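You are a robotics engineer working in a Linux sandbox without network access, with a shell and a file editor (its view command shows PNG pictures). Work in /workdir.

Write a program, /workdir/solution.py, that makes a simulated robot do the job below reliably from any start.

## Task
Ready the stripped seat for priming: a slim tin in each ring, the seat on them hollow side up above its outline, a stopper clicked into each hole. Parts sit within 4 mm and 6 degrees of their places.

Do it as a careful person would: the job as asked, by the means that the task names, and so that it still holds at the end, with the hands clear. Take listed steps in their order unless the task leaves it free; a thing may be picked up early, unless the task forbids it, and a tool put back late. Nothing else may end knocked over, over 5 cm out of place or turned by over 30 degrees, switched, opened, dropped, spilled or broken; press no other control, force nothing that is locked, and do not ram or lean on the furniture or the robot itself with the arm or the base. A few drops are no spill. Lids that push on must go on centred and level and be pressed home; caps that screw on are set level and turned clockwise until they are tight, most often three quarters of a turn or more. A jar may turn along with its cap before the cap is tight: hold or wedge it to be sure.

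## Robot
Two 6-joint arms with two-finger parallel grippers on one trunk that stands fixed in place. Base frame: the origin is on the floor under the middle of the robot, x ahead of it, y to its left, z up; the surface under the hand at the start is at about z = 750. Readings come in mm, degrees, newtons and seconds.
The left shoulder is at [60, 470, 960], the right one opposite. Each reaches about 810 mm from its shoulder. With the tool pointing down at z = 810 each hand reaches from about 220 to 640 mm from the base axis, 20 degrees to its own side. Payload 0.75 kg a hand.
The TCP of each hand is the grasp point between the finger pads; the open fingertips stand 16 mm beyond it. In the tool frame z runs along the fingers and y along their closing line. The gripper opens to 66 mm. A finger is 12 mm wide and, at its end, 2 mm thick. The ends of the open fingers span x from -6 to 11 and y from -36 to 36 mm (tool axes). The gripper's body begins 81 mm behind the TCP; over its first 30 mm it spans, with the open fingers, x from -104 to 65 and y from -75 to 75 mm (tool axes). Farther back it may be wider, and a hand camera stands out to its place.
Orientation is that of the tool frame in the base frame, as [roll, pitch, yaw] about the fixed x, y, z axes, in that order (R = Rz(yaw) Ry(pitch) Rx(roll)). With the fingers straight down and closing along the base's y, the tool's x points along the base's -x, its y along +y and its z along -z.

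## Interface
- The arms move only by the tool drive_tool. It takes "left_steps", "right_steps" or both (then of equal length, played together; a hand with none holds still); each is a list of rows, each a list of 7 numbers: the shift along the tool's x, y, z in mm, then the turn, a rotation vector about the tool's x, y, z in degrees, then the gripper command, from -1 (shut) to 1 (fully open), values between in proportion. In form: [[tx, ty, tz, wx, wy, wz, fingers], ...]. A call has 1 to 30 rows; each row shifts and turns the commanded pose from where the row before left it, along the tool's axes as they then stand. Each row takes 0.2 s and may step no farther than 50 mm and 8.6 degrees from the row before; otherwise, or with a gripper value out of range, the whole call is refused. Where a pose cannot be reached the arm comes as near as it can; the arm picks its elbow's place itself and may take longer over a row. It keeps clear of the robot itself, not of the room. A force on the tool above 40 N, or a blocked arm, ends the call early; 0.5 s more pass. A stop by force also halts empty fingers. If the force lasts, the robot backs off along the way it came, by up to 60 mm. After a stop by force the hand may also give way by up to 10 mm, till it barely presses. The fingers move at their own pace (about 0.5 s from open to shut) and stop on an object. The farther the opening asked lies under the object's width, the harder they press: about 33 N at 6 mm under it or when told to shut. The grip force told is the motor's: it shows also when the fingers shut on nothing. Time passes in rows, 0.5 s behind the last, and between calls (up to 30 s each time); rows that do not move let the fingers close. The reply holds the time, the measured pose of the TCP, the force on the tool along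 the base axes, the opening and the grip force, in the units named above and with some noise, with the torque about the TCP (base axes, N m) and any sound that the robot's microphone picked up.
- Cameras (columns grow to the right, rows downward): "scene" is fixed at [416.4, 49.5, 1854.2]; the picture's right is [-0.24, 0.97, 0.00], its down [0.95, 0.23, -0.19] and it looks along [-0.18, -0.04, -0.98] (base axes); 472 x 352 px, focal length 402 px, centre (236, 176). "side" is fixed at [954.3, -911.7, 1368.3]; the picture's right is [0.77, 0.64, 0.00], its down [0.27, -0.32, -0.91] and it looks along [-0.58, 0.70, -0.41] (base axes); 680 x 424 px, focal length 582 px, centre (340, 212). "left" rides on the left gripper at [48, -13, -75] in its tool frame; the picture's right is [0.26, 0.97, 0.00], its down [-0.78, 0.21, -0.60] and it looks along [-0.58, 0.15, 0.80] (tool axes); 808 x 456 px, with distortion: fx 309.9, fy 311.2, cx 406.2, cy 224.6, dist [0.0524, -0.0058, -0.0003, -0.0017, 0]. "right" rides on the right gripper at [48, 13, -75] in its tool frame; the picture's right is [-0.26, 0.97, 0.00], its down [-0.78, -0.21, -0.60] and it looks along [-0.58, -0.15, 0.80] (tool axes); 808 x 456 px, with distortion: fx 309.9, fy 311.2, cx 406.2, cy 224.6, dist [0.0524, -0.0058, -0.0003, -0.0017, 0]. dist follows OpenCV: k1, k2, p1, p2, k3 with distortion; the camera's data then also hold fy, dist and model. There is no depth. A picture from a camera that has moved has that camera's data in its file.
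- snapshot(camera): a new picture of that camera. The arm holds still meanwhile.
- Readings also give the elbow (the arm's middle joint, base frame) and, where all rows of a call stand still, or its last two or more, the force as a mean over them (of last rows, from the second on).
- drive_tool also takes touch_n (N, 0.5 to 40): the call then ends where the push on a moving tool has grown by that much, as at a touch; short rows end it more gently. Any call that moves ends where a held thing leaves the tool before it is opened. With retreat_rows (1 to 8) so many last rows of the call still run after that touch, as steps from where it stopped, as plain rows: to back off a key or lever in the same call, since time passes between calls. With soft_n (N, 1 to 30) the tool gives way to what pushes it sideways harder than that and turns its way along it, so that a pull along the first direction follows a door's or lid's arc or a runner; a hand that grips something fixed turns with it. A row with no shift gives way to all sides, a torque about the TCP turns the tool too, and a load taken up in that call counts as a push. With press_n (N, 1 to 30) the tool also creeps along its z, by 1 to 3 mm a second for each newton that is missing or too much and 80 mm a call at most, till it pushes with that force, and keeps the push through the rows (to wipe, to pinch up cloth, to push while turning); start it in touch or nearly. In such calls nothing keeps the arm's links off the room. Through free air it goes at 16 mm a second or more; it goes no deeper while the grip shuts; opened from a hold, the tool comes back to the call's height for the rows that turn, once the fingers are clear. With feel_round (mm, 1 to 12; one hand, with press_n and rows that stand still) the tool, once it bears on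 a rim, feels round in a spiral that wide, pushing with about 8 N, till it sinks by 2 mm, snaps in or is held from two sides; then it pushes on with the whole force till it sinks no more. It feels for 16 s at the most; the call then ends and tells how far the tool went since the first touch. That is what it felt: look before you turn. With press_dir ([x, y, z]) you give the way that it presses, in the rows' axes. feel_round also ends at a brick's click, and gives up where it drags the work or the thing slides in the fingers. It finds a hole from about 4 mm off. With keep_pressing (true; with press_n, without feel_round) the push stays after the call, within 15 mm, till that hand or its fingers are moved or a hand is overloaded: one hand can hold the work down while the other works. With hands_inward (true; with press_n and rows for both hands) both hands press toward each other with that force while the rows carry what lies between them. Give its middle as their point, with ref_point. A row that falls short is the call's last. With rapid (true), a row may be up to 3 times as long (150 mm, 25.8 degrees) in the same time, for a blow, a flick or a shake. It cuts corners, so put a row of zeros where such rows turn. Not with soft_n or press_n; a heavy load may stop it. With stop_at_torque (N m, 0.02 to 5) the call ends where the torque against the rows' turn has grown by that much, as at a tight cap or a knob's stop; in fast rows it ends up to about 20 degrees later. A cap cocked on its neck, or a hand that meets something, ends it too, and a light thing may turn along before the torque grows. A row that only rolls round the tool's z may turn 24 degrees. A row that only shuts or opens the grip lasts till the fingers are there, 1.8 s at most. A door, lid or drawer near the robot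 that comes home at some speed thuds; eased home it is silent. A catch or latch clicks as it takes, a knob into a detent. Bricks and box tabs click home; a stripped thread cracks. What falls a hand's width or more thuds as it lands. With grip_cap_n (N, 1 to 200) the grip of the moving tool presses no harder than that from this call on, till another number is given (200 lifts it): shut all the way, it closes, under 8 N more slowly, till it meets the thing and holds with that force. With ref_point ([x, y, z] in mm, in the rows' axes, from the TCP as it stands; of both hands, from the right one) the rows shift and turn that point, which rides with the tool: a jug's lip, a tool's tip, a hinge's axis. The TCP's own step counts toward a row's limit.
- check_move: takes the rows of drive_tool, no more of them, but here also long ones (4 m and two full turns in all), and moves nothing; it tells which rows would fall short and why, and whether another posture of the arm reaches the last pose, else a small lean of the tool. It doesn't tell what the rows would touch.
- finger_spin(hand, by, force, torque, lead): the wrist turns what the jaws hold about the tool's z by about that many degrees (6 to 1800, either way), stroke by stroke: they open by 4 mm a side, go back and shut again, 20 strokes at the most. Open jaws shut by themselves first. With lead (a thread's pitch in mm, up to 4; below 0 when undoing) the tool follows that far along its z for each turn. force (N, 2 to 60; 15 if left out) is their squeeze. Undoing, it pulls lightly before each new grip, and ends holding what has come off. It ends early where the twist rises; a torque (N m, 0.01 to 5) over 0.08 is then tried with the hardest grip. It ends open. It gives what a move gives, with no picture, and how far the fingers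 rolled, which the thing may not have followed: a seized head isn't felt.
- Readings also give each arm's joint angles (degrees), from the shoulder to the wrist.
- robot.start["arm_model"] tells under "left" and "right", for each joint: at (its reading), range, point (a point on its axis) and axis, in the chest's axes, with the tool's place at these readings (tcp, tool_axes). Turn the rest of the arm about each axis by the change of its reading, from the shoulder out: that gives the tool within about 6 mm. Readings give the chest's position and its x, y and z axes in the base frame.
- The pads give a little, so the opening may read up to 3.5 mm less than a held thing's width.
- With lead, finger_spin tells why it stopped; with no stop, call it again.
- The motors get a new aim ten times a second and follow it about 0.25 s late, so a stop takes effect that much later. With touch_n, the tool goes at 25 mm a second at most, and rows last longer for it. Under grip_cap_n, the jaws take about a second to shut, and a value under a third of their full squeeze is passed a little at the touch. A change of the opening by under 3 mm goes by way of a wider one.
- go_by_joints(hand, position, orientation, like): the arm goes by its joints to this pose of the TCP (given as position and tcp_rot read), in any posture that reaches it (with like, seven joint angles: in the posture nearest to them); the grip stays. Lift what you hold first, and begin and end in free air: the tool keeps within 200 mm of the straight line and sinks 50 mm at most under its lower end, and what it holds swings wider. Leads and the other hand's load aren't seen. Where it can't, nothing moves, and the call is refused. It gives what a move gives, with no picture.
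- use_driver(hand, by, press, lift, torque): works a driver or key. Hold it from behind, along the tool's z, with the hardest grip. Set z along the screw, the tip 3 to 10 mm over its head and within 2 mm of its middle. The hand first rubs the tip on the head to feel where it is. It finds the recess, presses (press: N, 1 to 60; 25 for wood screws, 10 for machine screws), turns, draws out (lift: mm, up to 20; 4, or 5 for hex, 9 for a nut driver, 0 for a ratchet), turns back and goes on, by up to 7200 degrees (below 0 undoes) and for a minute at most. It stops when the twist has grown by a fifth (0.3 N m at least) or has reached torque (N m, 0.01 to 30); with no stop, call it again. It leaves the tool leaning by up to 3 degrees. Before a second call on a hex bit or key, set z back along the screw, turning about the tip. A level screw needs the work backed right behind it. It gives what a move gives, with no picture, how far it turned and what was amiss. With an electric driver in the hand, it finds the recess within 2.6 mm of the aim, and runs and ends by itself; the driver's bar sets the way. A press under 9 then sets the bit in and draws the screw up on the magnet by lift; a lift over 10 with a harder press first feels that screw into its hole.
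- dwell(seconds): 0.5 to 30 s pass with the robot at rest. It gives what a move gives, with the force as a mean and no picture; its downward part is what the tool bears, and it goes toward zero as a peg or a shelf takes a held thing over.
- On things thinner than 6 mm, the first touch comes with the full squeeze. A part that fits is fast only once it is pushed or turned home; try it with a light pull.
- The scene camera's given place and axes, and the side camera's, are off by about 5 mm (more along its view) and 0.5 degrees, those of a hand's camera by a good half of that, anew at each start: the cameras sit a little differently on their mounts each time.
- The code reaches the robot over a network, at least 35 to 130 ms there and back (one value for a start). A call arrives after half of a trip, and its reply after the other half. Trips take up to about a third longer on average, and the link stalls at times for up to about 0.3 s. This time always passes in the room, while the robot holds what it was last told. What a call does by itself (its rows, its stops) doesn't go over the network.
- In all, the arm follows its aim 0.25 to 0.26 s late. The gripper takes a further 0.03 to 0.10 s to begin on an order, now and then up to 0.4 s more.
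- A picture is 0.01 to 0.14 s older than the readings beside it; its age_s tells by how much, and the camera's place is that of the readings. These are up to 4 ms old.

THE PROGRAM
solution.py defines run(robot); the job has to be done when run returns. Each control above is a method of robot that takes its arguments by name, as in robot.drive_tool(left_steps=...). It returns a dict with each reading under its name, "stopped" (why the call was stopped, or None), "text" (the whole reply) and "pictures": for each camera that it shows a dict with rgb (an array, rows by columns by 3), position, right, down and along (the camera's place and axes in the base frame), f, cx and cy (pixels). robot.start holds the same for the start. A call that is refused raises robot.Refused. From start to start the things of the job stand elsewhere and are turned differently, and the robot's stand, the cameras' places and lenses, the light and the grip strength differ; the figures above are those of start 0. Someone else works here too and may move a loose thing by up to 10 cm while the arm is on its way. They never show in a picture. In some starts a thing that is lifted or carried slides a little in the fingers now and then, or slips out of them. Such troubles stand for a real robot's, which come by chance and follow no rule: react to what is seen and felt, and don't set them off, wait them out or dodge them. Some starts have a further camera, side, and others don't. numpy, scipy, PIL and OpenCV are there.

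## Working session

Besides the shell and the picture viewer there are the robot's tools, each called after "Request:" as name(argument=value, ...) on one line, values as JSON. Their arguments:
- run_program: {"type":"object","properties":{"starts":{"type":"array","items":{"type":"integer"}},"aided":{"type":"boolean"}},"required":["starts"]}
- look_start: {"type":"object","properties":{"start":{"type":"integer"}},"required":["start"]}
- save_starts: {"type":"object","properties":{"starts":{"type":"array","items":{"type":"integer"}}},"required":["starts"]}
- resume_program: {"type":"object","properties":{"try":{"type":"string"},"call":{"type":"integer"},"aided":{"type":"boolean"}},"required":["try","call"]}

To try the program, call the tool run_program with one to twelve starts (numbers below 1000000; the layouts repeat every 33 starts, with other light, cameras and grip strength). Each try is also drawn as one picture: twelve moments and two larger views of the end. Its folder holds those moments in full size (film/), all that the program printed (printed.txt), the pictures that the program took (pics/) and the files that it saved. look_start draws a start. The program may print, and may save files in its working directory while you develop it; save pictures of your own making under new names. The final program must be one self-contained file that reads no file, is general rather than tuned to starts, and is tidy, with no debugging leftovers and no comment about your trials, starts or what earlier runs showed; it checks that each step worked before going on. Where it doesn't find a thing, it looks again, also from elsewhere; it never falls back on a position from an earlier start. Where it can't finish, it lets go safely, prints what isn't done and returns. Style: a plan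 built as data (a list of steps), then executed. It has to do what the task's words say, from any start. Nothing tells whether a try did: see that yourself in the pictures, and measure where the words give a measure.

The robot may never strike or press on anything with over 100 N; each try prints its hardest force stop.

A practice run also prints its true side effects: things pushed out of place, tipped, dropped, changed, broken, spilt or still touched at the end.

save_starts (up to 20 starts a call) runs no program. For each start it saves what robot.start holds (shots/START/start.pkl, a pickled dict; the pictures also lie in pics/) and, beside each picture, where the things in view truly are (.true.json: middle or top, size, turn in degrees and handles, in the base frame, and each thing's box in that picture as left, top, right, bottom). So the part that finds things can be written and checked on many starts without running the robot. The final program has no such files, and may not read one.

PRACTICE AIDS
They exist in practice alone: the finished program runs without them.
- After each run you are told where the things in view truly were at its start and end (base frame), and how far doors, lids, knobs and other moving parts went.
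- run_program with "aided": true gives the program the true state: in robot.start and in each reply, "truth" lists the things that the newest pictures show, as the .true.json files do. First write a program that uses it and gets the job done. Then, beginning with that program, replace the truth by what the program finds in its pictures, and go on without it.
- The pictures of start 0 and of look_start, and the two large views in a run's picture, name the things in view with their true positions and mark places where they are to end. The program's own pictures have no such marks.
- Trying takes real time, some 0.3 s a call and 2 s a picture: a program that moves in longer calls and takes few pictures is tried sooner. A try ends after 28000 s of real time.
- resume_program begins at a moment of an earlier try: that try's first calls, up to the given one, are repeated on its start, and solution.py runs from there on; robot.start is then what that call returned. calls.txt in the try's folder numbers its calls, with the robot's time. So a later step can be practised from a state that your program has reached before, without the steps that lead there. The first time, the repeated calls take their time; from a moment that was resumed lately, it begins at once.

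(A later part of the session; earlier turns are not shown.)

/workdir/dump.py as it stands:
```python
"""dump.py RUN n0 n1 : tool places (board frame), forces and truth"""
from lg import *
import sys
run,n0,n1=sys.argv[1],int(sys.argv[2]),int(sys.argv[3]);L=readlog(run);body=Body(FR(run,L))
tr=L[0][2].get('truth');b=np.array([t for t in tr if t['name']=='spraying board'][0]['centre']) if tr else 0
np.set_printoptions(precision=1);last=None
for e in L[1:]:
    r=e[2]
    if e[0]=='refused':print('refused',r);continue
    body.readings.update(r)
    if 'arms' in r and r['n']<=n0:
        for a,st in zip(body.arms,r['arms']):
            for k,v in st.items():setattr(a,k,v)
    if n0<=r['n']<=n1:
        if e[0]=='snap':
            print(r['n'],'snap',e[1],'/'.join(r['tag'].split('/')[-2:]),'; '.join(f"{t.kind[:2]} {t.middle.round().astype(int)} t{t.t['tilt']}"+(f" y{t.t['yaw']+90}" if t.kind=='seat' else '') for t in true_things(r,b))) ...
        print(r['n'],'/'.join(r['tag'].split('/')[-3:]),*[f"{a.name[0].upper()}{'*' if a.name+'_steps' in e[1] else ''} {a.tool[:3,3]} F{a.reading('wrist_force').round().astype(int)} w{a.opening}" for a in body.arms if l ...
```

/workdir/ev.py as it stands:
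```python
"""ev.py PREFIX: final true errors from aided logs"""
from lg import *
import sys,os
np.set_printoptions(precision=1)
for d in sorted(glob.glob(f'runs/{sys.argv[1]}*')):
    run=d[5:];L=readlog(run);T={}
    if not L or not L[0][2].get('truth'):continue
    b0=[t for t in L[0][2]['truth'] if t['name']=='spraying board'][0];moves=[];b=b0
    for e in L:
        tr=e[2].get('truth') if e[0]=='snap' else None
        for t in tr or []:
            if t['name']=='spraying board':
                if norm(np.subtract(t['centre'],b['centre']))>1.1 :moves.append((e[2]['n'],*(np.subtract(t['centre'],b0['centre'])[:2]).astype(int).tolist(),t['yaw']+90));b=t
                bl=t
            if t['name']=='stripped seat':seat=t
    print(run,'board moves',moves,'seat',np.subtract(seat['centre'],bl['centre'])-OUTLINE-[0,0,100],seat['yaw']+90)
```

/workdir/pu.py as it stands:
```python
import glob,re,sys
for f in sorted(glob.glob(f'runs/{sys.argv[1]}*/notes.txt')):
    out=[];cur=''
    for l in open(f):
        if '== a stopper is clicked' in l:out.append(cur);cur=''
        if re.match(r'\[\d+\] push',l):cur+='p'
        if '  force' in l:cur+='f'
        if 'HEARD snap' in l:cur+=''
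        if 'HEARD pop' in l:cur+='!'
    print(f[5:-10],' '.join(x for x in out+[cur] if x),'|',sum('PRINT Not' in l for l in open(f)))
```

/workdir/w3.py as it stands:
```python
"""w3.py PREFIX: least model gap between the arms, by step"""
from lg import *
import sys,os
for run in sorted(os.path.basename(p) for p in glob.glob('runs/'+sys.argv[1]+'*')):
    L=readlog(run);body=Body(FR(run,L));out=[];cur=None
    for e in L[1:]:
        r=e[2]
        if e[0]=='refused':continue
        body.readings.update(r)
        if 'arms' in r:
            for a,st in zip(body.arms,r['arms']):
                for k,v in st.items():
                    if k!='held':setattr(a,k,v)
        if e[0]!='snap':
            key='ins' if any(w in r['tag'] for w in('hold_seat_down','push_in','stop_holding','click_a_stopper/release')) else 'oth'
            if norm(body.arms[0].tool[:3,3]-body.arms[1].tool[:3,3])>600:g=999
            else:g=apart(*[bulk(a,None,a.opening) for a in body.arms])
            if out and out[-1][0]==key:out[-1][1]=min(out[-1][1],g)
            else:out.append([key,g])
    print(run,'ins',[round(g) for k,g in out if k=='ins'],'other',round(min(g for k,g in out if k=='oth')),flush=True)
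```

Request:
run_program(starts=[69,80,73,97,77,91,58,70,79,85,41,96], aided=true)

```text
start 69: the program ran to its end; ended at 1321 s after 689 calls; force stops 0; side effects: none; picture: runs/024_start69/film.png
truly, at the start (base frame, mm): stripped seat middle [422.0, 328.0, 767.0], turned -90.0 degrees; slim tin middle [468.0, -134.0, 805.0], turned -117.0 degrees; slim tin middle [416.0, -329.0, 805.0], turned -136.0 degrees; masking stopper middle [347.0, -382.0, 763.0], turned 57.0 degrees; masking stopper middle [304.0, -64.0, 763.0], turned -131.0 degrees; masking stopper middle [483.0, -197.0, 772.0], turned 118.0 degrees; spraying board middle [422.0, 70.0, 759.0], turned -90.0 degrees; wire brush middle [572.0, -95.0, 770.0], turned -90.0 degrees; sanding block middle [595.0, 100.0, 765.0], turned -86.0 degrees; flat screwdriver middle [625.0, -100.0, 765.0], turned 92.0 degrees; cordless drill gear slider middle [730.0, 42.0, 988.0], slid to 0.0 (shut 0.0, open 14.0); cordless drill wire brush middle [730.0, -113.0, 952.0], turned to 0.0 degrees (shut 0.0, open 360.0); cordless drill middle [730.0, 32.0, 896.0], turned -90.0 degrees; hub cap middle [625.0, -300.0, 782.0], turned -70.0 degrees; cordless drill reversing slider middle [733.0, 51.0, 908.0], slid to 0.0 (shut 0.0, open 6.0); cordless drill trigger middle [730.0, 27.0, 904.0], slid to -0.0 (shut 0.0, open 9.0)
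truly, at the end (base frame, mm): stripped seat middle [420.0, -15.0, 859.0], turned -90.0 degrees; slim tin middle [424.0, 43.0, 805.0], turned -107.0 degrees; slim tin middle [423.0, -93.0, 805.0], turned -105.0 degrees; masking stopper middle [419.0, -136.0, 867.0], turned 86.0 degrees; masking stopper middle [478.0, 47.0, 867.0], turned -134.0 degrees; masking stopper middle [362.0, 48.0, 867.0], turned 41.0 degrees; rusty nut middle [575.0, 435.0, 752.0], turned -90.0 degrees
truly, parts that move: cordless drill gear slider slides from 0 (shut) to 14 (open) mm: 0 at the start, 0 to 0 on the way, 0 at the end; cordless drill wire brush turns from 0 (shut) to 360 (open) degrees: 0 at the start, 0 to 0 on the way, 0 at the end; cordless drill reversing slider slides from 0 (shut) to 6 (open) mm: 0 at the start, 0 to 0 on the way, 0 at the end; cordless drill trigger slides from 0 (shut) to 9 (open) mm: -0 at the start, -0 to -0 on the way, -0 at the end
Not yet so that a tin stands in each ring: the tin is not in the hand.
Not yet so that a tin stands in each ring: the tin is not in the hand.
Not yet so that the seat lies on the tins: the seat was stopped or lost on its way.
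Not yet so that the seat lies on the tins: the seat was stopped or lost on its way.
Not yet so that a stopper is clicked into the nose hole: the fingers do not get round the stopper.
Done: the seat is ready for priming.

start 80: the program ran to its end; ended at 744 s after 423 calls; force stops 0; side effects: none; picture: runs/024_start80/film.png
truly, at the start (base frame, mm): stripped seat middle [472.0, 328.0, 767.0], turned -90.0 degrees; slim tin middle [402.0, -111.0, 805.0], turned -176.0 degrees; slim tin middle [524.0, -167.0, 805.0], turned 53.0 degrees; masking stopper middle [457.0, 38.0, 772.0], turned -27.0 degrees; masking stopper middle [354.0, -33.0, 763.0], turned 60.0 degrees; masking stopper middle [555.0, -82.0, 772.0], turned -96.0 degrees; spraying board middle [472.0, 70.0, 759.0], turned -90.0 degrees; sanding block middle [645.0, 100.0, 765.0], turned -86.0 degrees; cotton rag middle [676.0, 267.0, 756.0], its own corners [[720.0, 307.0, 753.0], [771.0, 207.0, 753.0], [618.0, 169.0, 753.0], [585.0, 333.0, 753.0]], 94% lying open; rusty bolt middle [645.0, 400.0, 764.0], turned -90.0 degrees; rusty nut middle [625.0, 435.0, 752.0], turned -90.0 degrees
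truly, at the end (base frame, mm): stripped seat middle [472.0, -17.0, 859.0], turned -91.0 degrees; slim tin middle [473.0, -93.0, 805.0], turned -176.0 degrees; slim tin middle [473.0, 42.0, 805.0], turned 67.0 degrees; masking stopper middle [532.0, 44.0, 867.0], turned 1.0 degrees; masking stopper middle [416.0, 47.0, 867.0], turned 151.0 degrees; masking stopper middle [470.0, -138.0, 867.0], turned -2.0 degrees
truly, parts that move: cordless drill gear slider slides from 0 (shut) to 14 (open) mm: 0 at the start, 0 to 0 on the way, 0 at the end; cordless drill reversing slider slides from 0 (shut) to 6 (open) mm: 0 at the start, 0 to 0 on the way, 0 at the end; cordless drill trigger slides from 0 (shut) to 9 (open) mm: -0 at the start, -0 to -0 on the way, -0 at the end; cordless drill wire brush turns from 0 (shut) to 360 (open) degrees: 0 at the start, 0 to 0 on the way, 0 at the end
Not yet so that the seat lies on the tins: the seat was stopped or lost on its way.
Done: the seat is ready for priming.

start 73: the program ran to its end; ended at 953 s after 499 calls; force stops 0; side effects: none; picture: runs/024_start73/film.png
truly, at the start (base frame, mm): stripped seat middle [472.0, 377.0, 767.0], turned -90.0 degrees; slim tin middle [479.0, -167.0, 805.0], turned -111.0 degrees; slim tin middle [525.0, -331.0, 800.0], turned 121.0 degrees; masking stopper middle [581.0, -137.0, 772.0], turned 84.0 degrees; masking stopper middle [389.0, 123.0, 772.0], turned 96.0 degrees; masking stopper middle [434.0, -370.0, 763.0], turned -101.0 degrees; spraying board middle [472.0, 120.0, 759.0], turned -90.0 degrees; sanding block middle [645.0, 150.0, 765.0], turned -86.0 degrees; wire brush middle [622.0, -45.0, 770.0], turned -90.0 degrees; cotton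 rag middle [676.0, 317.0, 756.0], its own corners [[720.0, 357.0, 753.0], [771.0, 257.0, 753.0], [618.0, 219.0, 753.0], [585.0, 383.0, 753.0]], 94% lying open; cordless drill gear slider middle [780.0, 92.0, 988.0], slid to 0.0 (shut 0.0, open 14.0); cordless drill middle [780.0, 82.0, 896.0], turned -90.0 degrees; cordless drill reversing slider middle [783.0, 101.0, 908.0], slid to 0.0 (shut 0.0, open 6.0); cordless drill trigger middle [780.0, 77.0, 904.0], slid to -0.0 (shut 0.0, open 9.0); rusty bolt middle [645.0, 450.0, 764.0], turned -90.0 degrees; flat screwdriver middle [675.0, -50.0, 765.0], turned 92.0 degrees
truly, at the end (base frame, mm): stripped seat middle [473.0, 35.0, 859.0], turned -89.0 degrees; slim tin middle [473.0, 91.0, 805.0], turned -146.0 degrees; slim tin middle [473.0, -42.0, 805.0], turned 76.0 degrees; masking stopper middle [529.0, 99.0, 867.0], turned 125.0 degrees; masking stopper middle [413.0, 97.0, 867.0], turned 97.0 degrees; masking stopper middle [475.0, -86.0, 867.0], turned 52.0 degrees
truly, parts that move: cordless drill gear slider slides from 0 (shut) to 14 (open) mm: 0 at the start, 0 to 0 on the way, 0 at the end; cordless drill reversing slider slides from 0 (shut) to 6 (open) mm: 0 at the start, 0 to 0 on the way, 0 at the end; cordless drill trigger slides from 0 (shut) to 9 (open) mm: -0 at the start, -0 to -0 on the way, -0 at the end; cordless drill wire brush turns from 0 (shut) to 360 (open) degrees: 0 at the start, 0 to 0 on the way, 0 at the end
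Not yet so that the seat lies on the tins: the seat was stopped or lost on its way.
Not yet so that a stopper is clicked into the near rear hole: the stopper is not where it was.
Done: the seat is ready for priming.

start 97: the program ran to its end; ended at 813 s after 433 calls; force stops 0; side effects: none; picture: runs/024_start97/film.png
truly, at the start (base frame, mm): stripped seat middle [455.0, 385.0, 767.0], turned -95.0 degrees; slim tin middle [537.0, 38.0, 805.0], turned 167.0 degrees; slim tin middle [530.0, -108.0, 805.0], turned -131.0 degrees; masking stopper middle [463.0, -267.0, 772.0], turned -4.0 degrees; masking stopper middle [520.0, -219.0, 772.0], turned 7.0 degrees; masking stopper middle [376.0, -21.0, 772.0], turned -86.0 degrees; spraying board middle [472.0, 120.0, 759.0], turned -90.0 degrees; wire brush middle [622.0, -45.0, 770.0], turned -90.0 degrees; sanding block middle [645.0, 150.0, 765.0], turned -86.0 degrees; hub cap middle [675.0, -250.0, 782.0], turned -70.0 degrees; flat screwdriver middle [675.0, -50.0, 765.0], turned 92.0 degrees; tricycle wheel middle [675.0, -250.0, 765.0], turned -70.0 degrees
truly, at the end (base frame, mm): stripped seat middle [473.0, 33.0, 859.0], turned -91.0 degrees; slim tin middle [471.0, 93.0, 805.0], turned 169.0 degrees; slim tin middle [472.0, -43.0, 805.0], turned -131.0 degrees; masking stopper middle [416.0, 97.0, 867.0], turned 72.0 degrees; masking stopper middle [472.0, -88.0, 867.0], turned 24.0 degrees; masking stopper middle [532.0, 95.0, 867.0], turned -133.0 degrees
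truly, parts that move: cordless drill gear slider slides from 0 (shut) to 14 (open) mm: 0 at the start, 0 to 0 on the way, 0 at the end; cordless drill reversing slider slides from 0 (shut) to 6 (open) mm: 0 at the start, 0 to 0 on the way, 0 at the end; cordless drill trigger slides from 0 (shut) to 9 (open) mm: -0 at the start, -0 to -0 on the way, -0 at the end; cordless drill wire brush turns from 0 (shut) to 360 (open) degrees: 0 at the start, 0 to 0 on the way, 0 at the end
Not yet so that the seat lies on the tins: the seat was stopped or lost on its way.
Done: the seat is ready for priming.

start 77: the program ran to its end; ended at 1028 s after 515 calls; force stops 0; side effects: none; picture: runs/024_start77/film.png
truly, at the start (base frame, mm): stripped seat middle [422.0, 327.0, 767.0], turned -90.0 degrees; slim tin middle [371.0, -11.0, 805.0], turned -103.0 degrees; slim tin middle [411.0, -425.0, 777.0], turned 174.0 degrees; masking stopper middle [316.0, 96.0, 772.0], turned 25.0 degrees; masking stopper middle [381.0, -92.0, 772.0], turned -157.0 degrees; masking stopper middle [480.0, -405.0, 763.0], turned 1.0 degrees; spraying board middle [422.0, 70.0, 759.0], turned -90.0 degrees; sanding block middle [595.0, 100.0, 765.0], turned -86.0 degrees; wire brush middle [572.0, -95.0, 770.0], turned -90.0 degrees; cordless drill gear slider middle [730.0, 42.0, 988.0], slid to 0.0 (shut 0.0, open 14.0); flat screwdriver middle [625.0, -100.0, 765.0], turned 92.0 degrees; cordless drill middle [730.0, 32.0, 896.0], turned -90.0 degrees; cordless drill wire brush middle [730.0, -113.0, 952.0], turned to 0.0 degrees (shut 0.0, open 360.0); cordless drill reversing slider middle [733.0, 51.0, 908.0], slid to 0.0 (shut 0.0, open 6.0); cotton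 rag middle [626.0, 267.0, 756.0], its own corners [[670.0, 307.0, 753.0], [721.0, 207.0, 753.0], [568.0, 169.0, 753.0], [535.0, 333.0, 753.0]], 94% lying open; cordless drill trigger middle [730.0, 27.0, 904.0], slid to -0.0 (shut 0.0, open 9.0)
truly, at the end (base frame, mm): stripped seat middle [425.0, -17.0, 859.0], turned -91.0 degrees; slim tin middle [424.0, 41.0, 805.0], turned -87.0 degrees; slim tin middle [424.0, -93.0, 805.0], turned -154.0 degrees; masking stopper middle [424.0, -138.0, 867.0], turned -60.0 degrees; masking stopper middle [484.0, 45.0, 867.0], turned -118.0 degrees; masking stopper middle [368.0, 47.0, 867.0], turned 62.0 degrees; rusty nut middle [575.0, 435.0, 752.0], turned -90.0 degrees
truly, parts that move: cordless drill gear slider slides from 0 (shut) to 14 (open) mm: 0 at the start, 0 to 0 on the way, 0 at the end; cordless drill wire brush turns from 0 (shut) to 360 (open) degrees: 0 at the start, 0 to 0 on the way, 0 at the end; cordless drill reversing slider slides from 0 (shut) to 6 (open) mm: 0 at the start, 0 to 0 on the way, 0 at the end; cordless drill trigger slides from 0 (shut) to 9 (open) mm: -0 at the start, -0 to -0 on the way, -0 at the end
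Not yet so that the seat lies on the tins: the seat was stopped or lost on its way.
Not yet so that the seat lies on the tins: the seat was stopped or lost on its way.
Not yet so that a stopper is clicked into the near rear hole: the fingers do not get round the stopper.
Done: the seat is ready for priming.

start 91: the program ran to its end; ended at 726 s after 431 calls; force stops 0; side effects: none; picture: runs/024_start91/film.png
truly, at the start (base frame, mm): stripped seat middle [570.0, 306.0, 767.0], turned -90.0 degrees; slim tin middle [523.0, -10.0, 805.0], turned 29.0 degrees; slim tin middle [549.0, -532.0, 777.0], turned -179.0 degrees; masking stopper middle [563.0, -260.0, 772.0], turned 102.0 degrees; masking stopper middle [554.0, -321.0, 772.0], turned 43.0 degrees; masking stopper middle [469.0, -255.0, 772.0], turned -163.0 degrees; wire brush middle [722.0, -195.0, 770.0], turned -90.0 degrees; spraying board middle [572.0, -30.0, 759.0], turned -90.0 degrees; hub cap middle [775.0, -400.0, 782.0], turned -70.0 degrees; flat screwdriver middle [775.0, -200.0, 765.0], turned 92.0 degrees; tricycle wheel middle [775.0, -400.0, 765.0], turned -70.0 degrees; cordless drill wire brush middle [880.0, -213.0, 952.0], turned to 0.0 degrees (shut 0.0, open 360.0)
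truly, at the end (base frame, mm): stripped seat middle [572.0, -115.0, 859.0], turned -91.0 degrees; slim tin middle [572.0, -58.0, 805.0], turned 29.0 degrees; slim tin middle [573.0, -194.0, 805.0], turned -94.0 degrees; masking stopper middle [515.0, -52.0, 867.0], turned 119.0 degrees; masking stopper middle [631.0, -54.0, 867.0], turned 27.0 degrees; masking stopper middle [571.0, -237.0, 867.0], turned -178.0 degrees
truly, parts that move: cordless drill wire brush turns from 0 (shut) to 360 (open) degrees: 0 at the start, 0 to 0 on the way, 0 at the end; cordless drill reversing slider slides from 0 (shut) to 6 (open) mm: 0 at the start, 0 to 0 on the way, 0 at the end; cordless drill gear slider slides from 0 (shut) to 14 (open) mm: 0 at the start, 0 to 0 on the way, 0 at the end; cordless drill trigger slides from 0 (shut) to 9 (open) mm: -0 at the start, -0 to -0 on the way, -0 at the end
Not yet so that the seat lies on the tins: the seat was stopped or lost on its way.
Done: the seat is ready for priming.

start 58: the program ran to its end; ended at 821 s after 470 calls; force stops 0; side effects: none; picture: runs/024_start58/film.png
truly, at the start (base frame, mm): stripped seat middle [570.0, 306.0, 767.0], turned -90.0 degrees; slim tin middle [523.0, -10.0, 805.0], turned 29.0 degrees; slim tin middle [549.0, -532.0, 777.0], turned -179.0 degrees; masking stopper middle [563.0, -260.0, 772.0], turned 102.0 degrees; masking stopper middle [554.0, -321.0, 772.0], turned 43.0 degrees; masking stopper middle [469.0, -255.0, 772.0], turned -163.0 degrees; spraying board middle [572.0, -30.0, 759.0], turned -90.0 degrees
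truly, at the end (base frame, mm): stripped seat middle [572.0, -115.0, 859.0], turned -90.0 degrees; slim tin middle [571.0, -57.0, 805.0], turned 28.0 degrees; slim tin middle [573.0, -195.0, 805.0], turned -19.0 degrees; masking stopper middle [514.0, -52.0, 867.0], turned 121.0 degrees; masking stopper middle [630.0, -53.0, 867.0], turned 44.0 degrees; masking stopper middle [572.0, -236.0, 867.0], turned -160.0 degrees
truly, parts that move: cordless drill reversing slider slides from 0 (shut) to 6 (open) mm: 0 at the start, 0 to 0 on the way, 0 at the end; cordless drill gear slider slides from 0 (shut) to 14 (open) mm: 0 at the start, 0 to 0 on the way, 0 at the end; cordless drill trigger slides from 0 (shut) to 9 (open) mm: -0 at the start, -0 to -0 on the way, -0 at the end; cordless drill wire brush turns from 0 (shut) to 360 (open) degrees: 0 at the start, 0 to 0 on the way, 0 at the end
Not yet so that the seat lies on the tins: the seat was stopped or lost on its way.
Done: the seat is ready for priming.

start 70: the program ran to its end; ended at 912 s after 529 calls; force stops 0; side effects: none; picture: runs/024_start70/film.png
truly, at the start (base frame, mm): stripped seat middle [522.0, 227.0, 767.0], turned -90.0 degrees; slim tin middle [453.0, -42.0, 805.0], turned -94.0 degrees; slim tin middle [524.0, -385.0, 805.0], turned -152.0 degrees; masking stopper middle [416.0, -143.0, 772.0], turned 72.0 degrees; masking stopper middle [415.0, -233.0, 772.0], turned -23.0 degrees; masking stopper middle [488.0, -148.0, 772.0], turned -123.0 degrees; spraying board middle [522.0, -30.0, 759.0], turned -90.0 degrees; wire brush middle [672.0, -195.0, 770.0], turned -90.0 degrees; sanding block middle [695.0, 0.0, 765.0], turned -86.0 degrees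; flat screwdriver middle [725.0, -200.0, 765.0], turned 92.0 degrees; hub cap middle [725.0, -400.0, 782.0], turned -70.0 degrees
truly, at the end (base frame, mm): stripped seat middle [521.0, -117.0, 859.0], turned -92.0 degrees; slim tin middle [523.0, -57.0, 805.0], turned -95.0 degrees; slim tin middle [523.0, -195.0, 805.0], turned -137.0 degrees; masking stopper middle [517.0, -239.0, 867.0], turned -90.0 degrees; masking stopper middle [464.0, -53.0, 867.0], turned -26.0 degrees; masking stopper middle [580.0, -56.0, 867.0], turned -32.0 degrees
truly, parts that move: cordless drill gear slider slides from 0 (shut) to 14 (open) mm: 0 at the start, 0 to 0 on the way, 0 at the end; cordless drill reversing slider slides from 0 (shut) to 6 (open) mm: 0 at the start, 0 to 0 on the way, 0 at the end; cordless drill trigger slides from 0 (shut) to 9 (open) mm: -0 at the start, -0 to -0 on the way, -0 at the end; cordless drill wire brush turns from 0 (shut) to 360 (open) degrees: 0 at the start, 0 to 0 on the way, 0 at the end
Not yet so that the seat lies on the tins: the seat was stopped or lost on its way.
Not yet so that a stopper is clicked into the far rear hole: the stopper is not where it was.
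Not yet so that a stopper is clicked into the nose hole: the stopper cannot be set down as it is held.
Done: the seat is ready for priming.

start 79: the program ran to its end; ended at 989 s after 537 calls; force stops 0; side effects: none; picture: runs/024_start79/film.png
truly, at the start (base frame, mm): stripped seat middle [479.0, 257.0, 767.0], turned 109.0 degrees; slim tin middle [539.0, -31.0, 805.0], turned -44.0 degrees; slim tin middle [525.0, -268.0, 805.0], turned -50.0 degrees; masking stopper middle [458.0, 38.0, 772.0], turned 54.0 degrees; masking stopper middle [518.0, -416.0, 763.0], turned 67.0 degrees; masking stopper middle [457.0, -1.0, 772.0], turned 136.0 degrees; spraying board middle [522.0, 70.0, 759.0], turned -90.0 degrees; wire brush middle [672.0, -95.0, 770.0], turned -90.0 degrees; sanding block middle [695.0, 100.0, 765.0], turned -86.0 degrees
truly, at the end (base frame, mm): stripped seat middle [522.0, -15.0, 859.0], turned -91.0 degrees; slim tin middle [523.0, 41.0, 805.0], turned -12.0 degrees; slim tin middle [523.0, -92.0, 805.0], turned -35.0 degrees; masking stopper middle [582.0, 47.0, 867.0], turned 163.0 degrees; masking stopper middle [466.0, 49.0, 867.0], turned 149.0 degrees; masking stopper middle [520.0, -136.0, 867.0], turned 153.0 degrees
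truly, parts that move: cordless drill gear slider slides from 0 (shut) to 14 (open) mm: 0 at the start, 0 to 0 on the way, 0 at the end; cordless drill trigger slides from 0 (shut) to 9 (open) mm: -0 at the start, -0 to -0 on the way, -0 at the end; cordless drill reversing slider slides from 0 (shut) to 6 (open) mm: 0 at the start, 0 to 0 on the way, 0 at the end; cordless drill wire brush turns from 0 (shut) to 360 (open) degrees: 0 at the start, 0 to 0 on the way, 0 at the end
Not yet so that the seat lies on the tins: the seat was stopped or lost on its way.
Not yet so that the seat lies on the tins: the seat was stopped or lost on its way.
Done: the seat is ready for priming.

start 85: the program ran to its end; ended at 830 s after 426 calls; force stops 0; side effects: none; picture: runs/024_start85/film.png
truly, at the start (base frame, mm): stripped seat middle [398.0, 232.0, 767.0], turned 82.0 degrees; slim tin middle [412.0, -204.0, 805.0], turned 157.0 degrees; slim tin middle [360.0, -72.0, 805.0], turned 148.0 degrees; masking stopper middle [389.0, -447.0, 763.0], turned -177.0 degrees; masking stopper middle [462.0, -20.0, 772.0], turned 2.0 degrees; masking stopper middle [354.0, -418.0, 763.0], turned 82.0 degrees; spraying board middle [422.0, 20.0, 759.0], turned -90.0 degrees; cotton rag middle [626.0, 217.0, 756.0], its own corners [[670.0, 257.0, 753.0], [721.0, 157.0, 753.0], [568.0, 119.0, 753.0], [535.0, 283.0, 753.0]], 94% lying open; rusty bolt middle [595.0, 350.0, 764.0], turned -90.0 degrees; sanding block middle [595.0, 50.0, 765.0], turned -86.0 degrees; rusty nut middle [575.0, 385.0, 752.0], turned -90.0 degrees; wire brush middle [572.0, -145.0, 770.0], turned -90.0 degrees; rusty washer middle [610.0, 388.0, 751.0], turned -90.0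 degrees; cordless drill gear slider middle [730.0, -8.0, 988.0], slid to 0.0 (shut 0.0, open 14.0); cordless drill reversing slider middle [733.0, 1.0, 908.0], slid to 0.0 (shut 0.0, open 6.0); cordless drill middle [730.0, -18.0, 896.0], turned -90.0 degrees
truly, at the end (base frame, mm): stripped seat middle [423.0, -66.0, 859.0], turned -90.0 degrees; slim tin middle [422.0, -142.0, 805.0], turned 157.0 degrees; slim tin middle [423.0, -8.0, 805.0], turned 145.0 degrees; masking stopper middle [365.0, -3.0, 867.0], turned -103.0 degrees; masking stopper middle [481.0, -3.0, 867.0], turned 122.0 degrees; masking stopper middle [422.0, -187.0, 867.0], turned 83.0 degrees; steel parts dish middle [625.0, -518.0, 771.0], turned -90.0 degrees
truly, parts that move: cordless drill gear slider slides from 0 (shut) to 14 (open) mm: 0 at the start, 0 to 0 on the way, 0 at the end; cordless drill reversing slider slides from 0 (shut) to 6 (open) mm: 0 at the start, 0 to 0 on the way, 0 at the end; cordless drill trigger slides from 0 (shut) to 9 (open) mm: -0 at the start, -0 to -0 on the way, -0 at the end; cordless drill wire brush turns from 0 (shut) to 360 (open) degrees: 0 at the start, 0 to 0 on the way, 0 at the end
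Not yet so that the seat lies on the tins: the seat was stopped or lost on its way.
Done: the seat is ready for priming.

start 41: the program ran to its end; ended at 778 s after 465 calls; force stops 0; side effects: none; picture: runs/024_start41/film.png
truly, at the start (base frame, mm): stripped seat middle [568.0, 428.0, 767.0], turned 94.0 degrees; slim tin middle [470.0, -104.0, 805.0], turned -96.0 degrees; slim tin middle [550.0, -435.0, 796.0], turned -132.0 degrees; masking stopper middle [624.0, -154.0, 772.0], turned -127.0 degrees; masking stopper middle [468.0, -235.0, 772.0], turned 100.0 degrees; masking stopper middle [573.0, -187.0, 772.0], turned -162.0 degrees; spraying board middle [572.0, 70.0, 759.0], turned -90.0 degrees
truly, at the end (base frame, mm): stripped seat middle [572.0, -15.0, 859.0], turned -90.0 degrees; slim tin middle [573.0, 42.0, 805.0], turned -96.0 degrees; slim tin middle [572.0, -93.0, 805.0], turned -71.0 degrees; masking stopper middle [629.0, 48.0, 867.0], turned -75.0 degrees; masking stopper middle [572.0, -136.0, 867.0], turned 101.0 degrees; masking stopper middle [513.0, 48.0, 867.0], turned -103.0 degrees
truly, parts that move: cordless drill gear slider slides from 0 (shut) to 14 (open) mm: 0 at the start, 0 to 0 on the way, 0 at the end; cordless drill trigger slides from 0 (shut) to 9 (open) mm: -0 at the start, -0 to -0 on the way, -0 at the end; cordless drill wire brush turns from 0 (shut) to 360 (open) degrees: 0 at the start, 0 to 0 on the way, 0 at the end; cordless drill reversing slider slides from 0 (shut) to 6 (open) mm: 0 at the start, 0 to 0 on the way, 0 at the end
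Not yet so that a tin stands in each ring: the tin is not where it was.
Not yet so that the seat lies on the tins: the seat was stopped or lost on its way.
Done: the seat is ready for priming.

start 96: the program ran to its end; ended at 847 s after 433 calls; force stops 0; side effects: none; picture: runs/024_start96/film.png
truly, at the start (base frame, mm): stripped seat middle [341.0, 393.0, 767.0], turned -101.0 degrees; slim tin middle [405.0, -432.0, 796.0], turned -33.0 degrees; slim tin middle [271.0, -31.0, 805.0], turned 4.0 degrees; masking stopper middle [253.0, -323.0, 763.0], turned 93.0 degrees; masking stopper middle [445.0, -9.0, 772.0], turned -89.0 degrees; masking stopper middle [291.0, -116.0, 772.0], turned -32.0 degrees; rusty bolt middle [545.0, 400.0, 764.0], turned -90.0 degrees; cotton rag middle [576.0, 267.0, 756.0], its own corners [[620.0, 307.0, 753.0], [671.0, 207.0, 753.0], [518.0, 169.0, 753.0], [485.0, 333.0, 753.0]], 94% lying open; rusty nut middle [525.0, 435.0, 752.0], turned -90.0 degrees; rusty washer middle [560.0, 438.0, 751.0], turned -90.0 degrees; sanding block middle [545.0, 100.0, 765.0], turned -86.0 degrees; spraying board middle [372.0, 70.0, 759.0], turned -90.0 degrees; cordless drill gear slider middle [680.0, 42.0, 988.0], slid to 0.0 (shut 0.0, open 14.0); cordless drill reversing slider middle [683.0, 51.0, 908.0], slid to 0.0 (shut 0.0, open 6.0); cordless drill middle [680.0, 32.0, 896.0], turned -90.0 degrees; wire brush middle [522.0, -95.0, 770.0], turned -90.0 degrees
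truly, at the end (base frame, mm): stripped seat middle [371.0, -17.0, 859.0], turned -89.0 degrees; slim tin middle [372.0, -93.0, 805.0], turned -4.0 degrees; slim tin middle [372.0, 41.0, 805.0], turned 20.0 degrees; masking stopper middle [373.0, -139.0, 867.0], turned -12.0 degrees; masking stopper middle [428.0, 46.0, 867.0], turned -89.0 degrees; masking stopper middle [312.0, 44.0, 867.0], turned -90.0 degrees; rusty nut middle [525.0, 435.0, 752.0], turned -90.0 degrees; steel parts dish middle [575.0, -468.0, 771.0], turned -90.0 degrees; lid middle [715.0, -510.0, 985.0], turned -110.0 degrees; rusty washer middle [560.0, 438.0, 751.0], turned -90.0 degrees; rusty bolt middle [545.0, 400.0, 764.0], turned -90.0 degrees
truly, parts that move: cordless drill gear slider slides from 0 (shut) to 14 (open) mm: 0 at the start, 0 to 0 on the way, 0 at the end; cordless drill reversing slider slides from 0 (shut) to 6 (open) mm: 0 at the start, 0 to 0 on the way, 0 at the end; cordless drill wire brush turns from 0 (shut) to 360 (open) degrees: 0 at the start, 0 to 0 on the way, 0 at the end; cordless drill trigger slides from 0 (shut) to 9 (open) mm: -0 at the start, -0 to -0 on the way, -0 at the end
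Not yet so that a tin stands in each ring: the tin is not where it was.
Not yet so that the seat lies on the tins: the seat was stopped or lost on its way.
Done: the seat is ready for priming.
```

```bash
cd /workdir; python ev.py 024 2>&1 | cut -c1-160; for r in 69 77 70 73 79 41 96; do echo == $r; grep -E "STOP [^N]|PRINT Not|INJECT|pop|thud" runs/024_start$r/notes.txt | sed -E 's/; the commanded pose.*HEARD/ HEARD/; s/Not yet so that//' | cut -c1-170; done
```

```text
024_start41 board moves [] seat [0. 0. 0.] 0.0
024_start58 board moves [] seat [0. 0. 0.] 0.0
024_start69 board moves [] seat [-2.  0.  0.] 0.0
024_start70 board moves [] seat [-1. -2.  0.] -2.0
024_start73 board moves [] seat [1. 0. 0.] 1.0
024_start77 board moves [(484, 2, -1, 0.0)] seat [ 1. -1.  0.] -1.0
024_start79 board moves [] seat [0. 0. 0.] -1.0
024_start80 board moves [] seat [ 0. -2.  0.] -1.0
024_start85 board moves [] seat [ 1. -1.  0.] 0.0
024_start91 board moves [] seat [0. 0. 0.] -1.0
024_start96 board moves [] seat [-1. -2.  0.] 1.0
024_start97 board moves [] seat [ 1. -2.  0.] -1.0
== 69
[77] PRINT  a tin stands in each ring: the tin is not in the hand.
[78] let_go/put_away/put/travel/go STOP stopped in row 1 (right hand): the held thing left the tool HEARD None
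[162] PRINT  a tin stands in each ring: the tin is not in the hand.
[261] INJECT left 17 of 25
[263] PRINT  the seat lies on the tins: the seat was stopped or lost on its way.
[267] let_go/lower_seat/carry STOP stopped in row 4 (right hand): the force on the tool changed by as much as was asked HEARD None
[379] lift_the_seat/carry STOP stopped in row 1 (left hand): the held thing left the tool HEARD None
[379] PRINT  the seat lies on the tins: the seat was stopped or lost on its way.
[563] PRINT  a stopper is clicked into the nose hole: the fingers do not get round the stopper.
== 77
[202] INJECT right 10 of 25
[204] PRINT  the seat lies on the tins: the seat was stopped or lost on its way.
[267] lift_the_seat/carry STOP stopped in row 24 (left hand): the held thing left the tool HEARD None
[267] PRINT  the seat lies on the tins: the seat was stopped or lost on its way.
[403] PRINT  a stopper is clicked into the near rear hole: the fingers do not get round the stopper.
== 70
[202] INJECT right 12 of 25
[203] lift_the_seat/carry STOP stopped in row 2 (left hand): the held thing left the tool HEARD None
[204] PRINT  the seat lies on the tins: the seat was stopped or lost on its way.
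[293] PRINT  a stopper is clicked into the far rear hole: the stopper is not where it was.
[419] PRINT  a stopper is clicked into the nose hole: the stopper cannot be set down as it is held.
== 73
[192] INJECT left 14 of 25
[194] PRINT  the seat lies on the tins: the seat was stopped or lost on its way.
[198] let_go/lower_seat/carry STOP stopped in row 4 (right hand): the force on the tool changed by as much as was asked HEARD None
[381] PRINT  a stopper is clicked into the near rear hole: the stopper is not where it was.
== 79
[201] INJECT left 12 of 23
[203] PRINT  the seat lies on the tins: the seat was stopped or lost on its way.
[207] let_go/lower_seat/carry STOP stopped in row 3 (right hand): the force on the tool changed by as much as was asked HEARD None
[324] lift_the_seat/carry STOP stopped in row 6 (left hand): the held thing left the tool HEARD None
[324] PRINT  the seat lies on the tins: the seat was stopped or lost on its way.
== 41
[129] PRINT  a tin stands in each ring: the tin is not where it was.
[222] INJECT left 17 of 23
[224] PRINT  the seat lies on the tins: the seat was stopped or lost on its way.
[228] let_go/lower_seat/carry STOP stopped in row 3 (right hand): the force on the tool changed by as much as was asked HEARD None
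== 96
[124] PRINT  a tin stands in each ring: the tin is not where it was.
[214] INJECT left 15 of 25
[216] PRINT  the seat lies on the tins: the seat was stopped or lost on its way.
```

```bash
cd /workdir && python w3.py 024; python pu.py 024 2>&1 | cut -c1-160 | tail -20
```

```text
024_start41 ins [171, 47, 43, 97] other 139
024_start58 ins [162, 31, 28, 121] other 119
024_start69 ins [145, 195, 43, 51, 999, 45] other 63
024_start70 ins [105, 39, 41, 999, 54] other 104
024_start73 ins [162, 28, 999, 42, 126] other 119
024_start77 ins [146, 151, 45, 999, 48, 121] other 126
024_start79 ins [157, 157, 28, 47, 78] other 111
024_start80 ins [154, 36, 46, 66] other 149
024_start85 ins [145, 44, 45, 43] other 97
024_start91 ins [164, 31, 30, 109] other 159
024_start96 ins [137, 41, 51, 56] other 78
024_start97 ins [160, 29, 46, 50] other 126
024_start41 pf pf pf | 2
024_start58 pfp pfp p | 1
024_start69 pfpf pf pfp | 5
024_start70 pff p pf | 3
024_start73 p pf pf | 2
024_start77 pf p p | 3
024_start79 p pf p | 2
024_start80 pf p p | 1
024_start85 pfffp p p | 1
024_start91 pf pfpfpf p | 1
024_start96 pf pf p | 2
024_start97 pff pf p | 1
```

```bash
cd /workdir && cat nt.sh; echo; ./nt.sh 024_start69 55 80 | cut -c1-190; echo; ./nt.sh 024_start69 145 165 | cut -c1-190; echo; ./nt.sh 024_start69 545 600 | cut -c1-190
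```

```text
#!/bin/bash
# nt.sh RUN n0 n1 : compact notes
awk -v a=${2:-0} -v b=${3:-99999} '{n=$1;gsub(/[][]/,"",n); if(n+0>=a&&n+0<=b)print}' runs/$1/notes.txt | sed 's/(array(/(/; s/), array(/ /; s/  */ /g; s/\[ /[/g; s/look_at_seat/LS/; s/check_hold/CH/; s/ seat / /; s/tilt 0 //g; s/stopper/st/g' | cut -c1-170

[63] inspect right st [76.4 -319.8 14. ] tilt 1 | err [0.4 0.2 1. ] tilt 0
[63] == a tin stands in each ring clock 110.00 [0. 0. 0. 0. 0. 0. 1. 0.4] [0. -0.1 -0.2 -0. 0.2 0.2 1. 0.5]
[65] inspect right tin [44.8 -204.5 46.1] tilt 1 | err [-1.2 -0.5 0.1] tilt 0
[77] PRINT Not yet so that a tin stands in each ring: the tin is not in the hand.
[78] let_go/put_away/put/travel/go STOP stopped in row 1 (right hand): the held thing left the tool; the commanded pose is now the measured one HEARD None

[148] inspect right tin [0.4 -26.7 46. ] tilt 1 | err [-0.6 -0.7 0. ] tilt 0
[148] == a tin stands in each ring clock 231.50 [0. 0. 0. 0. 0. 0. 1. 0.4] [0.1 -0.2 0.3 -0.1 -0.1 0.3 1.1 0.4]
[150] inspect right tin [-6.3 -397.9 44.6] tilt 1 | err [-0.3 1.1 -1.4] tilt 0
[162] PRINT Not yet so that a tin stands in each ring: the tin is not in the hand.
[165] == the parts are found clock 252.50 [0. 0. 0. 0. 0. 0. 1. 0.4] [0. -0. -0.1 -0.1 0.1 0.1 1. 0.4]

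[546] LS right [1.8 -86.7 100. ] yaw 2.1 | err [-1.2 -1.7 0. ] yaw 2.0 ([4, 79] [100., 56.]))
[546] == a st is clicked into the nose hole clock 1072.90 [-0. -0. -0.1 0. 0.1 0.2 1. 0.3] [-0. 0.1 0.2 -0.1 0. 0. 1. 0.5]
[551] inspect right st [-75.2 -451.9 3.1] | err [-0.2 0.1 -0.9] tilt 0
[563] PRINT Not yet so that a st is clicked into the nose hole: the fingers do not get round the st.
[565] == the parts are found clock 1101.30 [0. 0. 0. 0. 0. 0. 1. 0.3] [0.6 -2.3 -0.3 -2.1 2.3 2.3 0.7 0.4]
[570] seats [([3.3, -84. , 86.9]), 0.04139990543900525, np.float64(0.7102564102564103))]
[590] inspect right st [-74.1 -452.1 3.6] | err [0.9 -0.1 -0.4] tilt 0
[590] [3.3 -84. 100. ] yaw 2.3 | err [0.3 1. 0. ] yaw 2.0
[590] tin [1.1 -28.1 45.9] tilt 1 | err [0.1 -2.1 -0.1] tilt 0
[590] tin [0.6 -163.2 46.1] | err [-0.4 -0.2 0.1] tilt 0
[590] st [58.6 -19.2 108.4] | err [-0.4 0.8 0.4] tilt 0
[590] st [-56.4 -24.5 107.4] | err [0.6 0.5 -0.6] tilt 0
[590] st [-74.1 -452.1 3.6] | err [0.9 -0.1 -0.4] tilt 0
[590] == a st is clicked into the nose hole clock 1151.70 [0. 0. 0. 0. 0. 0. 0.8 0.4] [0. 0.1 -0. 0.2 -0.1 -0.2 0.8 0.5]
[592] inspect right st [-73.8 -452. 3.6] | err [1.2 -0. -0.4] tilt 0
```

```bash
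cd /workdir && python dump.py 024_start69 548 566 r 2>&1 | cut -c1-210; echo; python dump.py 024_start77 388 405 r | cut -c1-210
```

```text
548 view/park/rejoin R [-80.7 -53.3 147.7] F[ 2  3 -2] w39.9  
549 view/travel/go R* [ -57.2 -457.8   75.2] F[2 0 4] w39.9  
550 view/open_to/open_to R* [ -57.9 -456.7   73.6] F[2 0 2] w66.1  
551 snap right inspect/look se [  3 -85 100] t0 y2.0; ti [  1 -26  46] t0; ti [   1 -163   46] t0; st [ -75 -452    4] t0; st [ 59 -20 108] t0; st [-57 -25 108] t0
552 take/open_to/open_to R* [ -58.3 -456.9   73.3] F[0 0 1] w28.1  
553 take/travel/go R* [ -63.8 -447.4   45.6] F[2 1 3] w28.1  
554 snap right take/look se [  3 -85 100] t0 y2.0; ti [  1 -26  46] t0; ti [   1 -163   46] t0; st [ -75 -452    4] t0; st [ 59 -20 108] t0; st [-57 -25 108] t0
555 click_a_stopper/take/slide R* [ -61.2 -445.7   41.6] F[2 1 3] w28.1  
556 snap right take/look se [  3 -85 100] t0 y2.0; ti [  1 -26  46] t0; ti [   1 -163   46] t0; st [ -75 -452    4] t0; st [ 59 -20 108] t0; st [-57 -25 108] t0
557 click_a_stopper/take/slide R* [ -64.3 -447.5   26.8] F[0 0 2] w28.1  
558 click_a_stopper/take/settle R* [ -65.  -448.4   27.3] F[ 6  2 -2] w28.1  
559 click_a_stopper/take/settle R* [ -65.9 -448.8   29.8] F[ 2  1 -4] w28.1  
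560 click_a_stopper/take/settle R* [ -64.4 -448.7   33.2] F[ 1  1 -4] w28.1  
561 take/near/slide R* [ -63.4 -449.8   25. ] F[-4 -2  1] w28.1  
562 take/near/slide R* [ -63.6 -447.8   17.2] F[1 0 2] w28.1  
563 take/near/slide R* [ -63.6 -446.9   10. ] F[1 1 3] w28.1  
564 let_go/stop_holding/relax R [ -64.  -447.1    9.6] F[1 1 2] w28.1  
565 let_go/stop_holding R [ -64.7 -447.6    8.9] F[1 0 2] w28.1  
566 overview/park/go R [ -64.9 -447.7    8.8] F[0 0 2] w28.1  

388 view/park/rejoin R [ 55.4 -63.5 145.6] F[ 3  3 -2] w39.9  
389 view/travel/go R* [  90.4 -385.4   86.4] F[1 0 3] w39.9  
390 view/open_to/open_to R* [  90.4 -385.4   85.4] F[1 0 2] w65.8  
391 snap right inspect/look se [  2 -86 100] t0 y-1.0; ti [  1 -29  46] t0; ti [   2 -163   46] t0; st [  76 -381   13] t0; st [ 61 -24 108] t0; st [  58 -475    4] t0
392 take/open_to/open_to R* [  89.5 -385.5   83.9] F[-3  0  1] w28.0  
393 take/travel/go R* [  57.8 -400.7   46. ] F[-3 -1  2] w28.0  
394 snap right take/look se [  2 -86 100] t0 y-1.0; ti [  1 -29  46] t0; ti [   2 -163   46] t0; st [  76 -381   13] t0; st [ 61 -24 108] t0; st [  58 -475    4] t0
395 click_a_stopper/take/slide R* [  67.  -392.7   49.4] F[-5 -1  3] w28.0  
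396 snap right take/look se [  2 -86 100] t0 y-1.0; ti [  1 -29  46] t0; ti [   2 -163   46] t0; st [  76 -381   13] t0; st [ 61 -24 108] t0; st [  58 -475    4] t0
397 click_a_stopper/take/slide R* [  72.8 -389.8   48.9] F[-5 -1  4] w28.0  
398 click_a_stopper/take/settle R* [  74.3 -390.3   48.5] F[ 1 -1  2] w28.0  
399 click_a_stopper/take/settle R* [  73.7 -390.8   47.8] F[ 0  0 -1] w28.0  
400 click_a_stopper/take/settle R* [  74.6 -392.6   46.2] F[ 4 -1 -2] w28.0  
401 take/near/slide R* [  77.1 -382.7   40.4] F[-6  1 12] w28.2  
402 take/near/slide R* [  80.6 -377.    37.6] F[-6  5 11] w28.5  
403 take/near/slide R* [  84.8 -376.6   33. ] F[-3  6 12] w28.5  
404 let_go/stop_holding/relax R [  83.7 -383.    24.6] F[-2  2  4] w28.1  
405 let_go/stop_holding R [  83.3 -385.4   21.6] F[-1  1  3] w27.9  
```

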